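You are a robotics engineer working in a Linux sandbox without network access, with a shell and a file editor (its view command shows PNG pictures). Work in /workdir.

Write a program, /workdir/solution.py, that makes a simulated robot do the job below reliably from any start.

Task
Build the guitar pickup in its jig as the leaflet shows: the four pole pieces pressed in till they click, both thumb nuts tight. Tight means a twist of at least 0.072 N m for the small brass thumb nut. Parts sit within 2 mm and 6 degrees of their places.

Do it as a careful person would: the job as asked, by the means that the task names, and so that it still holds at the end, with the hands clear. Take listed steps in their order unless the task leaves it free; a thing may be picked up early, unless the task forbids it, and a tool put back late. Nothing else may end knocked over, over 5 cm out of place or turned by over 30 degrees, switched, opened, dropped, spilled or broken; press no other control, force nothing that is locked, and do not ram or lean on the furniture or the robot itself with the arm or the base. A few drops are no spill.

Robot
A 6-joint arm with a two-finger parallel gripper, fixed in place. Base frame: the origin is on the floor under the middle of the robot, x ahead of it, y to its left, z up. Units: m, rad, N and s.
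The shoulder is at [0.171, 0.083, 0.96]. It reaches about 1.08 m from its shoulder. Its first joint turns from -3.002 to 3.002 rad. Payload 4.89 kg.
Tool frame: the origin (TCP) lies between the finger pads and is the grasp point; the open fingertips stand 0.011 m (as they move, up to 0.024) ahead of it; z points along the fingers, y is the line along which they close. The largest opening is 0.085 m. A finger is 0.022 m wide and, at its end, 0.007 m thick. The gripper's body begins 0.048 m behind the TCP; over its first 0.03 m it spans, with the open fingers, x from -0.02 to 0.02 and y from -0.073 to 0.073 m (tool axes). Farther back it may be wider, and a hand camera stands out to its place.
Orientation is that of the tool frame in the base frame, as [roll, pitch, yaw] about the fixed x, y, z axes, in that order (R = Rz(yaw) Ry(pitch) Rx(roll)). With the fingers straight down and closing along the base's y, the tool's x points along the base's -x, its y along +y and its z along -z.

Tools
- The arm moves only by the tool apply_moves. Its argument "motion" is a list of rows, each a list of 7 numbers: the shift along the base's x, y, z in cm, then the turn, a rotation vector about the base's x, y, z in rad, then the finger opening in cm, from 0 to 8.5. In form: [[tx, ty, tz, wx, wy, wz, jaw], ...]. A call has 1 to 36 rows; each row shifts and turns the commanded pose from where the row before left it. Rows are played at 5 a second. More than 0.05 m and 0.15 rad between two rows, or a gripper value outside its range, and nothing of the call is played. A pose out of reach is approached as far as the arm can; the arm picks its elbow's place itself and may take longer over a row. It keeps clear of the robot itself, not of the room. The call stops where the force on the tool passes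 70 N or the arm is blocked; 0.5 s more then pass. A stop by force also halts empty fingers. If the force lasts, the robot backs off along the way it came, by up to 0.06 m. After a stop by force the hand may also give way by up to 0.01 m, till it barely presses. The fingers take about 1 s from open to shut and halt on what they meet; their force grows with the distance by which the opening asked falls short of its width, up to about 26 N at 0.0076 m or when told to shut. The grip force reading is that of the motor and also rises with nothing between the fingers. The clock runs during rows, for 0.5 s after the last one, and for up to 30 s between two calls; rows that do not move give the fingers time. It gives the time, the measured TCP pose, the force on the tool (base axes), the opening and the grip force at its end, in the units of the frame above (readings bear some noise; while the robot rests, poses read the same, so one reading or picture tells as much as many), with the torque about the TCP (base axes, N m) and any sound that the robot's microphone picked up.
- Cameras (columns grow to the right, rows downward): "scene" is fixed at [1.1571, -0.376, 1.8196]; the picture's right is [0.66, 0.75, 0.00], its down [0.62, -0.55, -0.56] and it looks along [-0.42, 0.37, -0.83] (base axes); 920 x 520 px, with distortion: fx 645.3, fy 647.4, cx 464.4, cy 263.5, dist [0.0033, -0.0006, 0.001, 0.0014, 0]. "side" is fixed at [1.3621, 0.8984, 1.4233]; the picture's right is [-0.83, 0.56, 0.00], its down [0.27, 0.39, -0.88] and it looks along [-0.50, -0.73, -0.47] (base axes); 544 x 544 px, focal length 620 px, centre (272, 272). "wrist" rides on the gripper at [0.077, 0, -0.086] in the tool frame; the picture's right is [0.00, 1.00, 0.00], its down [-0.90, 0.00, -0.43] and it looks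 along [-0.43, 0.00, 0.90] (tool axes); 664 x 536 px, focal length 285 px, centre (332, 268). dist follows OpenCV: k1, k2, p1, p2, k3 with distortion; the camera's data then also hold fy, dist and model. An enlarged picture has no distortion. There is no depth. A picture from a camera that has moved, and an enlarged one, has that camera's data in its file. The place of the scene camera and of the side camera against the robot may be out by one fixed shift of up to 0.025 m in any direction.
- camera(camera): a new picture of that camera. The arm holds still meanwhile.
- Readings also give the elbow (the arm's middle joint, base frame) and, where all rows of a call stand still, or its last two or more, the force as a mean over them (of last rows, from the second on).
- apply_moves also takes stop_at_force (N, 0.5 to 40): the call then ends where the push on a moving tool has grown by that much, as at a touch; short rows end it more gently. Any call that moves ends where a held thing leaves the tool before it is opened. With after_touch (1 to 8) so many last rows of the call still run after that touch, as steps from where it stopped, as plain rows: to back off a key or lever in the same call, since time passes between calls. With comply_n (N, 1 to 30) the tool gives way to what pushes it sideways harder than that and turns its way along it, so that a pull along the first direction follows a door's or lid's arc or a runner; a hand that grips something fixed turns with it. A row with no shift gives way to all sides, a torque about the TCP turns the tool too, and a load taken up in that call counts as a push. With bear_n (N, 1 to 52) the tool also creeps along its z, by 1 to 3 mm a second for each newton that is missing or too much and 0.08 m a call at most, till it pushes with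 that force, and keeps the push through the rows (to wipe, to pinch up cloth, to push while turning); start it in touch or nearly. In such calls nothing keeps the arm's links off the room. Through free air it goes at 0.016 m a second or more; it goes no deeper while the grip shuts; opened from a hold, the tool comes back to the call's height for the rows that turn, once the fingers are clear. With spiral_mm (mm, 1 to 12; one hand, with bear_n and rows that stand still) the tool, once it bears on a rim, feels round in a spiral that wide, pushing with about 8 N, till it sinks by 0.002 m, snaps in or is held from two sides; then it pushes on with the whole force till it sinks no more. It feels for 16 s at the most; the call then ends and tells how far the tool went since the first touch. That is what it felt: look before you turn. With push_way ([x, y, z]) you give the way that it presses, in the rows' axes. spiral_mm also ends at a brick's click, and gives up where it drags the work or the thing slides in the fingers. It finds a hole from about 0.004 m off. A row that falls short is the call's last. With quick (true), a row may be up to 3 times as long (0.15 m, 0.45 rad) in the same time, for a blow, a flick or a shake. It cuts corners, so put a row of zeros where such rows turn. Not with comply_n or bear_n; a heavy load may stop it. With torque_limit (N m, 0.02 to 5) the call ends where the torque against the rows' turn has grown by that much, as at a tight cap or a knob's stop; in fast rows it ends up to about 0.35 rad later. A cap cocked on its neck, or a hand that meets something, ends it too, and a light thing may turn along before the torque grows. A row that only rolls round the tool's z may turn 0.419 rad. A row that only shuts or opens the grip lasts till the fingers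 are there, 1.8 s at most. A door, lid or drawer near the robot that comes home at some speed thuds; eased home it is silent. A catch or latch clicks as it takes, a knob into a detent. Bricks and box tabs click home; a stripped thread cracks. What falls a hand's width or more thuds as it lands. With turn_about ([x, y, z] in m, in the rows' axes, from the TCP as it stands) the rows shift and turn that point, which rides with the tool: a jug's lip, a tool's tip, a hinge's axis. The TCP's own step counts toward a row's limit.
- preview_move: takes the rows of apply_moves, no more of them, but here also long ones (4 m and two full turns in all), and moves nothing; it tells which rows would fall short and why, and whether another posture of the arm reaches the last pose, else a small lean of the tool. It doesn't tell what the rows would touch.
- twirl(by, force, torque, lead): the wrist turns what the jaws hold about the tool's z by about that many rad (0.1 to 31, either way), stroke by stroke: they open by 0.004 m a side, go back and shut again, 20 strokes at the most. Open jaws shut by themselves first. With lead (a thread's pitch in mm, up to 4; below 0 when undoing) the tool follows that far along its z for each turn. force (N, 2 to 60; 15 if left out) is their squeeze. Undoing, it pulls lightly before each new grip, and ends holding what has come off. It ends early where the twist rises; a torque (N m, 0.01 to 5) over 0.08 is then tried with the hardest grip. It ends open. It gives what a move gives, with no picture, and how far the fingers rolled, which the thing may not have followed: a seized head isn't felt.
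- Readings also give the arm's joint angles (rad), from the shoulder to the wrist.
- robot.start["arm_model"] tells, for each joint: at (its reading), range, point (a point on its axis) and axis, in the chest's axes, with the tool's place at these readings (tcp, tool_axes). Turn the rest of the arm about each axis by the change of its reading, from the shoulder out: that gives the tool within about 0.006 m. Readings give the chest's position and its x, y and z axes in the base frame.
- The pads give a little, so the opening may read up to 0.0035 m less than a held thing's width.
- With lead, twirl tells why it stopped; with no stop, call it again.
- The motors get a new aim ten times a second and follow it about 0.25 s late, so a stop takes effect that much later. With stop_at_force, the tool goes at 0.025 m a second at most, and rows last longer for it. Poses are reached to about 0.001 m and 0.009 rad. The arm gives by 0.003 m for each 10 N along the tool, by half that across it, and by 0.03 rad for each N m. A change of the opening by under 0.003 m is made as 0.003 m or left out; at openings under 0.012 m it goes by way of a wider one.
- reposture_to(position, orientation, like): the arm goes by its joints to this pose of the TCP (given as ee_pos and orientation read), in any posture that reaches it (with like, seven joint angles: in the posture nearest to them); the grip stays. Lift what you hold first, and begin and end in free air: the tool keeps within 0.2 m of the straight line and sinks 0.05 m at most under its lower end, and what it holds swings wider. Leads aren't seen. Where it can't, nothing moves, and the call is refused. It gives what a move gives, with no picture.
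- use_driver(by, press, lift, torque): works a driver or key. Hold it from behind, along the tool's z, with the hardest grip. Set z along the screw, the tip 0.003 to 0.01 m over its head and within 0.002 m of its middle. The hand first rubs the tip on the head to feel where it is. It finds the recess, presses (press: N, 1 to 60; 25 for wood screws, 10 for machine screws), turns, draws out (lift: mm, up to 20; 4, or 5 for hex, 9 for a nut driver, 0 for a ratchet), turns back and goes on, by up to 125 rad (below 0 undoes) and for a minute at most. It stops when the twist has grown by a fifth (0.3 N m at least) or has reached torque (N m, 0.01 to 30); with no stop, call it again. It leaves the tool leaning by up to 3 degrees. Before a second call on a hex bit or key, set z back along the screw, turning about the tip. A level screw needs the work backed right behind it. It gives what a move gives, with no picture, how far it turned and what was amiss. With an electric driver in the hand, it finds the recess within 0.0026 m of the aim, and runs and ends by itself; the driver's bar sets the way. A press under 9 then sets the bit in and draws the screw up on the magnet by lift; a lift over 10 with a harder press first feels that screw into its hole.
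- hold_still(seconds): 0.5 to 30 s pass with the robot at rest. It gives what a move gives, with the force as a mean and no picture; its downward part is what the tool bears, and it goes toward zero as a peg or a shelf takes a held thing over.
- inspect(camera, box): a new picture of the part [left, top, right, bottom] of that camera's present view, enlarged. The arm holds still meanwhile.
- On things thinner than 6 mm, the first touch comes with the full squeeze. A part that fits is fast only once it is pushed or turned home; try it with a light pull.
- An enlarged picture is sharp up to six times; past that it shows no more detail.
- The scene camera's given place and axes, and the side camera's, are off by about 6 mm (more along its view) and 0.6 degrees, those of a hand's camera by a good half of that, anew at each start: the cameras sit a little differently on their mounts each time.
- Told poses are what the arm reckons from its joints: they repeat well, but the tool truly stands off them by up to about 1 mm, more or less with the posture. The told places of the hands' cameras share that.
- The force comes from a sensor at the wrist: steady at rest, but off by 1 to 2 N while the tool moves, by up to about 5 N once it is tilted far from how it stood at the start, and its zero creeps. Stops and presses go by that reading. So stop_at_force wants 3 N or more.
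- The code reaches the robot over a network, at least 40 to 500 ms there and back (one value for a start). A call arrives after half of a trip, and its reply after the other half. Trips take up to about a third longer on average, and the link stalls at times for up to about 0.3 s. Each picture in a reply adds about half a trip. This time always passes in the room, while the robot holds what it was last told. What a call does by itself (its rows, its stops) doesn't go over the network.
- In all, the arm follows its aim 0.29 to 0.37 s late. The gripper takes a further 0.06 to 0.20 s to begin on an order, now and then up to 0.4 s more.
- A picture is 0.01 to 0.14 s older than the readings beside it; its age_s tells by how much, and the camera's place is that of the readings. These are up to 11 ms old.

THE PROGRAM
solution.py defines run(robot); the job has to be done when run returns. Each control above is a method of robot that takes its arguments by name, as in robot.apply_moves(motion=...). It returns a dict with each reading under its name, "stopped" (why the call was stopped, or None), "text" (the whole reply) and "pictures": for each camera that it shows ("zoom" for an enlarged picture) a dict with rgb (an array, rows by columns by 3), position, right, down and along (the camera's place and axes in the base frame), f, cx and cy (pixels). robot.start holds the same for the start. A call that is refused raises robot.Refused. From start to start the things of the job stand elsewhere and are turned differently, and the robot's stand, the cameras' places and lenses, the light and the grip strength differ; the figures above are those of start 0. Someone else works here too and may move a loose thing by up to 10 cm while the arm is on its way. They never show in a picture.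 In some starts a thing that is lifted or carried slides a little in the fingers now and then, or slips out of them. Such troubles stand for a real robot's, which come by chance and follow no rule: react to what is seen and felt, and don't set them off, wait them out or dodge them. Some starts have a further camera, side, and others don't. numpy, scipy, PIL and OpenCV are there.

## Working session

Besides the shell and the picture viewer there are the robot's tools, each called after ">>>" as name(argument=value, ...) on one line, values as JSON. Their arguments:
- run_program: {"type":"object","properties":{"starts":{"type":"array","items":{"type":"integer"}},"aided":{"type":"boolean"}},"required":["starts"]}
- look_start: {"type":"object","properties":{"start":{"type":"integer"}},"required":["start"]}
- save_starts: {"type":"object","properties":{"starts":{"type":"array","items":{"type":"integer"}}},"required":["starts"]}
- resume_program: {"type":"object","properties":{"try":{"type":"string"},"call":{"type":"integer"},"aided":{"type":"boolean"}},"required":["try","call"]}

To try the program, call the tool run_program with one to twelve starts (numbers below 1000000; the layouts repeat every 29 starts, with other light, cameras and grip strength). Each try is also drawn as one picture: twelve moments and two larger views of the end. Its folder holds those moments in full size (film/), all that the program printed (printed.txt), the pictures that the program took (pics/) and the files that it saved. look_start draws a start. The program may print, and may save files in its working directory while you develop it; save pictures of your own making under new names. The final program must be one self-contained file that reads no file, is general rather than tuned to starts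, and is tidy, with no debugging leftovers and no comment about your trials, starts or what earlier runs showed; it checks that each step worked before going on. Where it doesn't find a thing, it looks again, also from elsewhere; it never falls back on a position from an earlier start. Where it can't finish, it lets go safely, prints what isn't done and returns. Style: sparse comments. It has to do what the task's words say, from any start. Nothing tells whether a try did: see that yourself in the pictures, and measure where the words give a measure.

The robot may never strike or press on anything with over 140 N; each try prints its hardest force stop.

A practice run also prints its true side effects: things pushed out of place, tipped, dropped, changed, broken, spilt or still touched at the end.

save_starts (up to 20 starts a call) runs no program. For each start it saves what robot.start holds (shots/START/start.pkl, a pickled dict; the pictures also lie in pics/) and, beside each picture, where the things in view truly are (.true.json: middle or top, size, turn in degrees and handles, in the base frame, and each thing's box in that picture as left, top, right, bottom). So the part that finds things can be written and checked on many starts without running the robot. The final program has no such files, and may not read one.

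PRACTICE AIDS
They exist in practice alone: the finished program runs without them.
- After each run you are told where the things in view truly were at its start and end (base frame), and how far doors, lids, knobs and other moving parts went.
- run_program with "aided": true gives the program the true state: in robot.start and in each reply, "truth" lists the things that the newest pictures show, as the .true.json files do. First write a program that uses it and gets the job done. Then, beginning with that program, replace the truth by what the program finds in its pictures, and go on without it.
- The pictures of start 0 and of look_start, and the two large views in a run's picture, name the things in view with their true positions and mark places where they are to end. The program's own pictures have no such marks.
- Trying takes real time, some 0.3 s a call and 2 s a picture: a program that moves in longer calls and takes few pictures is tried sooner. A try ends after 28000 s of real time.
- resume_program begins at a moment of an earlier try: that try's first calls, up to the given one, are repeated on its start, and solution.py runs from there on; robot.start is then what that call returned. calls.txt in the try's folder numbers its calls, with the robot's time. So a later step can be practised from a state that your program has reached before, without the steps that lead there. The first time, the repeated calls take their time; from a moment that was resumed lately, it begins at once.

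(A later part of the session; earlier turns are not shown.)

```bash
cd /workdir && ls && ls runs | tail -20 && wc -l src/*.py
```

```text
__pycache__
build.py
cal0.py
cal1.py
cal2.py
cal3.py
dev.py
exp.py
hooks.py
lib.py
meas.py
meas2.py
meas3.py
pics
runs
shots
show.py
solution.py
src
start0
tab.py
tmp
tr.sh
v1
v2
v3
v4
v5
v6
x_about.py
x_lastnut.py
x_poles.py
x_slide.py
x_slip.py
x_small.py
x_topple.py
x_torque.py
034_start421
034_start423
034_start424
034_start425
034_start428
034_start430
035_start360
035_start410
035_start425
035_start428
036_start410
036_start423
036_start428
036_start430
037_start410
038_start410
039_start412
039_start423
039_start428
039_start430
   193 src/a_geom.py
   187 src/b_model.py
   206 src/c_view.py
   146 src/d_arm.py
    52 src/e_calib.py
   218 src/f_find.py
   217 src/g_scene.py
   178 src/h_grasp.py
   253 src/i_look.py
   153 src/j_hand.py
   226 src/k_job.py
  2029 total
```

```bash
cd /workdir && for d in runs/039_*; do echo == $d; grep -E "drag|slide_clear|locate|TRUE" $d/trace.txt | cut -c1-220 | head -40; done
```

```text
== runs/039_start412
  83.9 v15   locate 1 fibre(873.9 0.5 872.2 y0.77 t0.13) TRUE [ 0.2 -0.5  0.3] t8:7
  83.9 v15   > slide_clear fibre(873.9 0.5 872.2 y0.77 t0.13)
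  99.5 v15    drag (array([20.33,  8.42,  0.  ]), array([894.5,   8.9, 899.3]), array([-1.1, -0.6,  4.1]), None)
 125.0 v21   locate 1 fibre(893.4 9.1 868.8 y0.79 t0.31) TRUE [ 0.2 -1.1  0.7] t17:17
 132.4 v23   locate 1 fibre(893.4 9.3 868.6 y0.79 t0.30) TRUE [ 0.1 -1.3  0.9] t17:17
 164.3 v29    check_held [-18.16  -0.17  24.53] [ 0.    0.11 -0.  ] gap 22.0 TRUE [-0.1 -0.5  1.3] t17:17
 182.8 v31   locate 1 nut(793.8 -106.4 860.3 y1.56 t0.00) TRUE [ 0.2 -0.6 -0.2] t0:0
 182.8 v31   > slide_clear nut(793.8 -106.4 860.3 y1.56 t0.00)
 197.2 v31    drag (array([-15.56, -15.56,   0.  ]), array([ 779.3, -120.9,  897.8]), array([1.5, 1.9, 4.6]), None)
 236.1 v37   locate 1 nut(779.3 -120.6 860.3 y-0.43 t0.00) TRUE [-0.3 -0.4 -0.2] t0:0
 242.8 v39   locate 1 nut(779.3 -120.6 860.3 y-1.33 t0.00) TRUE [-0.3 -0.4 -0.2] t0:0
 254.8 v41    check_held [ 0.45 -0.1  31.34] [ 0. -0.  0.] gap 14.3 TRUE [-0.2 -0.3  0. ] t0:0
 270.7 v43   locate 1 ring(715.7 -212.6 868.0 y1.51 t0.19) TRUE [-0.3 -1.3  0.6] t11:10
 270.7 v43   > slide_clear ring(715.7 -212.6 868.0 y1.51 t0.19)
 287.0 v43    drag (array([20.33,  8.42,  0.  ]), array([ 732.3, -206.5,  887.1]), array([-13.8,  -2.3,   6.3]), None)
 317.2 v49   locate 1 ring(732.4 -209.5 869.7 y1.27 t0.16) TRUE [-0.1 -0.3 -0.1] t10:9
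 328.3 v51   locate 1 ring(732.5 -209.5 869.6 y1.27 t0.16) TRUE [-0.1 -0.3 -0. ] t10:9
 363.3 v57    check_held [-0.18 -0.19 21.37] [-0.01  0.   -0.  ] gap 45.9 TRUE [ 0.1 -0.6 -0.2] t9:9
 380.6 v59   locate 1 coil(796.5 14.9 860.3 y2.16 t0.00) TRUE [ 0.5 -0.9 -0.8] t0:0
 380.6 v59   > slide_clear coil(796.5 14.9 860.3 y2.16 t0.00)
 395.9 v59    drag (array([ 0., 22.,  0.]), array([796.9,  35.3, 894.8]), array([ 0.1, -2.6,  6. ]), None)
 420.9 v65   locate 1 coil(797.4 35.8 860.3 y2.16 t0.00) TRUE [ 0.6 -0.8 -0.8] t0:0
 428.5 v67   locate 1 coil(797.4 35.8 860.3 y2.16 t0.00) TRUE [ 0.6 -0.8 -0.8] t0:0
 441.5 v69    check_held [ 0.18 -0.01 26.96] [ 0.01 -0.02  3.14] gap 22.0 TRUE [ 0.6 -0.1 -0.3] t0:0
== runs/039_start423
  97.5 v15   locate 1 fibre(840.3 51.4 866.3 y1.88 t0.35) TRUE [0.2 0.6 0.3] t20:20
  97.5 v15   > slide_clear fibre(840.3 51.4 866.3 y1.88 t0.35)
 115.8 v15    drag (array([22.,  0.,  0.]), array([862.9,  51. , 886.7]), array([-3.2, -0.5, 10.5]), None)
 146.9 v21   locate 1 fibre(858.6 53.1 859.8 y1.78 t0.00) TRUE [ 0.4 -0.1 -0.3] t0:0
 155.4 v23   locate 1 fibre(858.7 52.9 859.8 y1.78 t0.00) TRUE [ 0.3  0.1 -0.3] t0:0
 193.6 v29    check_held [ 5.28 -0.12 17.13] [-0.   -0.    1.57] gap 68.9 TRUE [0.1 0.2 0.2] t0:0
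 215.7 v31   locate 1 nut(832.8 -106.7 859.9 y1.07 t0.00) TRUE [ 0.2 -0.3  0.2] t0:0
 215.7 v31   > slide_clear nut(832.8 -106.7 859.9 y1.07 t0.00)
 231.6 v31    drag (array([-22.,  -0.,   0.]), array([ 811.2, -107.1,  897.5]), array([2.2, 0.1, 3.9]), None)
 266.3 v37   locate 1 nut(811.9 -107.4 859.9 y-2.71 t0.00) TRUE [0.1 0.4 0.2] t0:0
 274.4 v39   locate 1 nut(811.8 -107.4 859.9 y2.56 t0.00) TRUE [0.2 0.4 0.2] t0:0
 310.3 v45    check_held [ 0.71 -0.1  31.14] [ 0.   -0.    3.14] gap 14.7 TRUE [ 0.3  0.5 -0.3] t0:0
 331.1 v47   locate 1 ring(663.2 -115.9 867.4 y1.52 t0.19) TRUE [0.2 0.1 0.1] t11:10
 331.1 v47   > slide_clear ring(663.2 -115.9 867.4 y1.52 t0.19)
 348.8 v47    drag (array([22.,  0.,  0.]), array([ 682.2, -116.6,  893.7]), array([-12.2,  -0.8,   5. ]), None)
 383.1 v53   locate 1 ring(683.9 -119.7 869.6 y1.08 t0.00) TRUE [ 0.1 -0.3 -0.1] t0:0
 395.4 v55   locate 1 ring(683.9 -119.8 869.9 y1.08 t0.00) TRUE [ 0.1 -0.2 -0.4] t0:0
 431.0 v61    check_held [-0.64 51.15 24.7 ] [0.01 0.   1.57] gap 21.7 TRUE [0.4 0.  0.6] t0:0
 453.7 v63   locate 1 coil(750.7 18.7 859.8 y1.43 t0.00) TRUE [ 0.3  0.3 -0.3] t0:0
 453.7 v63   > slide_clear coil(750.7 18.7 859.8 y1.43 t0.00)
 470.1 v63    drag (array([ -8.42, -20.33,   0.  ]), array([741.5,  -2.1, 894.6]), array([1.5, 1.2, 3.5]), None)
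 500.6 v69   locate 1 coil(741.8 -2.2 859.8 y1.43 t0.00) TRUE [ 0.2  0.2 -0.3] t0:0
 509.2 v71   locate 1 coil(741.8 -2.3 859.8 y1.43 t0.00) TRUE [ 0.2  0.3 -0.3] t0:0
 524.1 v73    check_held [-0.76 -0.04 27.85] [ 0.01  0.   -0.  ] gap 22.0 TRUE [-0.1  0.1  0.6] t0:0
 558.4 v79   locate 1 coil(748.0 28.4 859.8 y1.72 t0.00) TRUE [ 0.   0.6 -0.3] t0:0
 566.9 v81   locate 1 coil(748.0 28.1 859.8 y1.72 t0.00) TRUE [ 0.   0.9 -0.3] t0:0
 641.5 v92   locate 1 coil(748.8 28.3 859.8 y1.73 t0.00) TRUE [ 0.2 -0.3 -0.3] t0:0
 649.9 v94   locate 1 coil(748.9 28.2 859.9 y1.73 t0.00) TRUE [ 0.1 -0.2 -0.4] t0:0
 665.8 v96    check_held [-0.11  0.02 27.53] [ 0.02  0.   -0.  ] gap 22.0 TRUE [-0.3 -0.3  0. ] t0:1
== runs/039_start428
  82.7 v15   locate 1 fibre(790.8 -67.0 865.5 y1.55 t0.64) TRUE [-0.7 -1.   1.3] t37:36
  82.7 v15   > slide_clear fibre(790.8 -67.0 865.5 y1.55 t0.64)
 101.3 v15    drag (array([22.,  0.,  0.]), array([814.2, -67.5, 885.9]), array([-1.6, -0.1,  4.6]), None)
 128.2 v21   locate 1 fibre(807.6 -67.4 859.4 y1.57 t0.00) TRUE [-0.6 -0.6  0.1] t0:0
 135.7 v23   locate 1 fibre(807.6 -67.4 859.4 y1.57 t0.00) TRUE [-0.6 -0.6  0.1] t0:0
 167.6 v29    check_held [-0.13 -0.36 16.85] [0.   0.   1.57] gap 68.8 TRUE [-0.4 -0.2  1.2] t0:0
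 183.0 v31   locate 1 nut(694.4 -19.9 859.5 y-0.74 t0.00) TRUE [-0.4 -0.1  0.6] t0:0
 183.0 v31   > slide_clear nut(694.4 -19.9 859.5 y-0.74 t0.00)
 197.7 v31    drag (array([ -8.42, -20.33,   0.  ]), array([685.8, -40.8, 897. ]), array([0. , 0.3, 3.3]), None)
 234.5 v37   locate 1 nut(685.7 -40.9 859.5 y0.31 t0.00) TRUE [-0.7 -0.1  0.6] t0:0
 241.9 v39   locate 1 nut(685.8 -41.0 859.5 y-2.55 t0.00) TRUE [-0.8 -0.   0.6] t0:0
 254.0 v41    check_held [ 0.17 -0.18 31.44] [ 0.  0. -0.] gap 14.7 TRUE [-0.5 -0.1  1.2] t0:0
 270.8 v43   locate 1 ring(624.2 -233.7 867.7 y1.55 t0.18) TRUE [-0.8 -0.5  0.9] t10:10
 270.8 v43   > slide_clear ring(624.2 -233.7 867.7 y1.55 t0.18)
 286.3 v43    drag (array([20.33, -8.42,  0.  ]), array([ 634.1, -237.9,  893.1]), array([-37. ,  13.5,   5.4]), None)
 316.7 v49   locate 1 ring(663.8 -250.3 869.3 y0.12 t0.01) TRUE [-0.8 -0.6  0.2] t0:0
 327.7 v51   locate 1 ring(663.7 -250.3 869.3 y0.12 t0.01) TRUE [-0.7 -0.7  0.2] t0:0
 359.3 v57    check_held [14.67 -0.31 22.39] [-0.01  0.   -0.  ] gap 46.0 TRUE [-0.8 -0.1  1.3] t0:0
 377.4 v59   locate 1 coil(699.7 44.1 859.5 y2.81 t0.00) TRUE [ 0.3 -1.1  0. ] t0:0
 377.4 v59   > slide_clear coil(699.7 44.1 859.5 y2.81 t0.00)
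 394.1 v59    drag (array([ 15.56, -15.56,   0.  ]), array([714.2,  30.1, 893.9]), array([-1.6,  1.6,  5.1]), None)
 417.4 v65   locate 1 coil(714.3 29.8 859.5 y2.81 t0.00) TRUE [-0.3 -0.8  0. ] t0:0
 424.6 v67   locate 1 coil(714.3 29.7 859.5 y2.81 t0.00) TRUE [-0.3 -0.7  0. ] t0:0
 440.7 v69    check_held [ 0.17 -0.24 28.2 ] [-0.01 -0.03  3.13] gap 22.0 TRUE [-0.4 -0.8  0.6] t0:1
== runs/039_start430
  84.7 v15   locate 1 fibre(721.1 -1.7 864.8 y0.36 t0.18) TRUE [ 0.1 -0.3  1.7] t10:10
  84.7 v15   > slide_clear fibre(721.1 -1.7 864.8 y0.36 t0.18)
  99.4 v15    drag (array([-22.,  -0.,   0.]), array([695.6,  -1.1, 889.8]), array([0.8, 0.9, 2.5]), None)
 123.1 v21   locate 1 fibre(717.0 -1.4 863.9 y0.36 t0.16) TRUE [ 0.3 -0.6  1.6] t9:9
 130.5 v23   locate 1 fibre(716.9 -1.4 864.1 y0.36 t0.16) TRUE [ 0.3 -0.6  1.4] t9:9
 146.6 v25    check_held [-9.62  0.11 23.32] [ 0.  0. -0.] gap 21.8 TRUE [ 0.2 -0.8  1.4] t9:9
 164.9 v27   locate 1 nut(818.9 -125.3 859.2 y-0.04 t0.00) TRUE [ 1.1 -0.7  0.9] t0:0
 164.9 v27   > slide_clear nut(818.9 -125.3 859.2 y-0.04 t0.00)
 178.8 v27    drag (array([-22.,  -0.,   0.]), array([ 797.5, -125.7,  896.9]), array([3.4, 0.7, 5.8]), None)
 208.1 v33   locate 1 nut(797.7 -125.8 859.2 y-2.44 t0.00) TRUE [ 0.3 -0.2  0.9] t0:0
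 212.3 v35   locate 1 nut(797.8 -125.7 859.2 y0.13 t0.00) TRUE [ 0.2 -0.3  0.9] t0:0
 241.1 v41    check_held [ 0.79  0.1  30.89] [-0. -0. -0.] gap 14.8 TRUE [ 0.9 -0.3  1.2] t0:0
 257.5 v43   locate 1 ring(640.1 -197.9 864.6 y1.49 t0.25) TRUE [ 0.3 -1.1  0.9] t14:14
 257.5 v43   > slide_clear ring(640.1 -197.9 864.6 y1.49 t0.25)
 287.4 v49   locate 1 ring(640.1 -198.0 864.6 y1.49 t0.24) TRUE [ 0.3 -1.   1. ] t14:13
 298.5 v51   locate 1 ring(640.1 -197.9 864.6 y1.49 t0.25) TRUE [ 0.3 -1.   1. ] t14:14
 335.9 v57    check_held [-0.73  0.81 16.4 ] [0.25 0.01 0.  ] gap 45.5 TRUE [ 0.8 -1.   1.6] t15:14
 353.8 v59   locate 1 coil(765.5 209.6 859.2 y2.08 t0.00) TRUE [0.5 0.4 0.3] t0:0
 353.8 v59   > slide_clear coil(765.5 209.6 859.2 y2.08 t0.00)
 368.8 v59    drag (array([-20.33,  -8.42,   0.  ]), array([746.6, 201.7, 893.9]), array([2.5, 0.8, 4.7]), None)
 390.9 v65   locate 1 coil(746.1 201.3 859.2 y2.08 t0.00) TRUE [-0.1  0.7  0.3] t0:0
 397.5 v67   locate 1 coil(745.9 201.2 859.2 y2.08 t0.00) TRUE [0.1 0.8 0.3] t0:0
 428.9 v73    check_held [-9.18  0.18 27.68] [0.02 0.01 0.  ] gap 21.8 TRUE [0.4 0.2 0.5] t0:1
```

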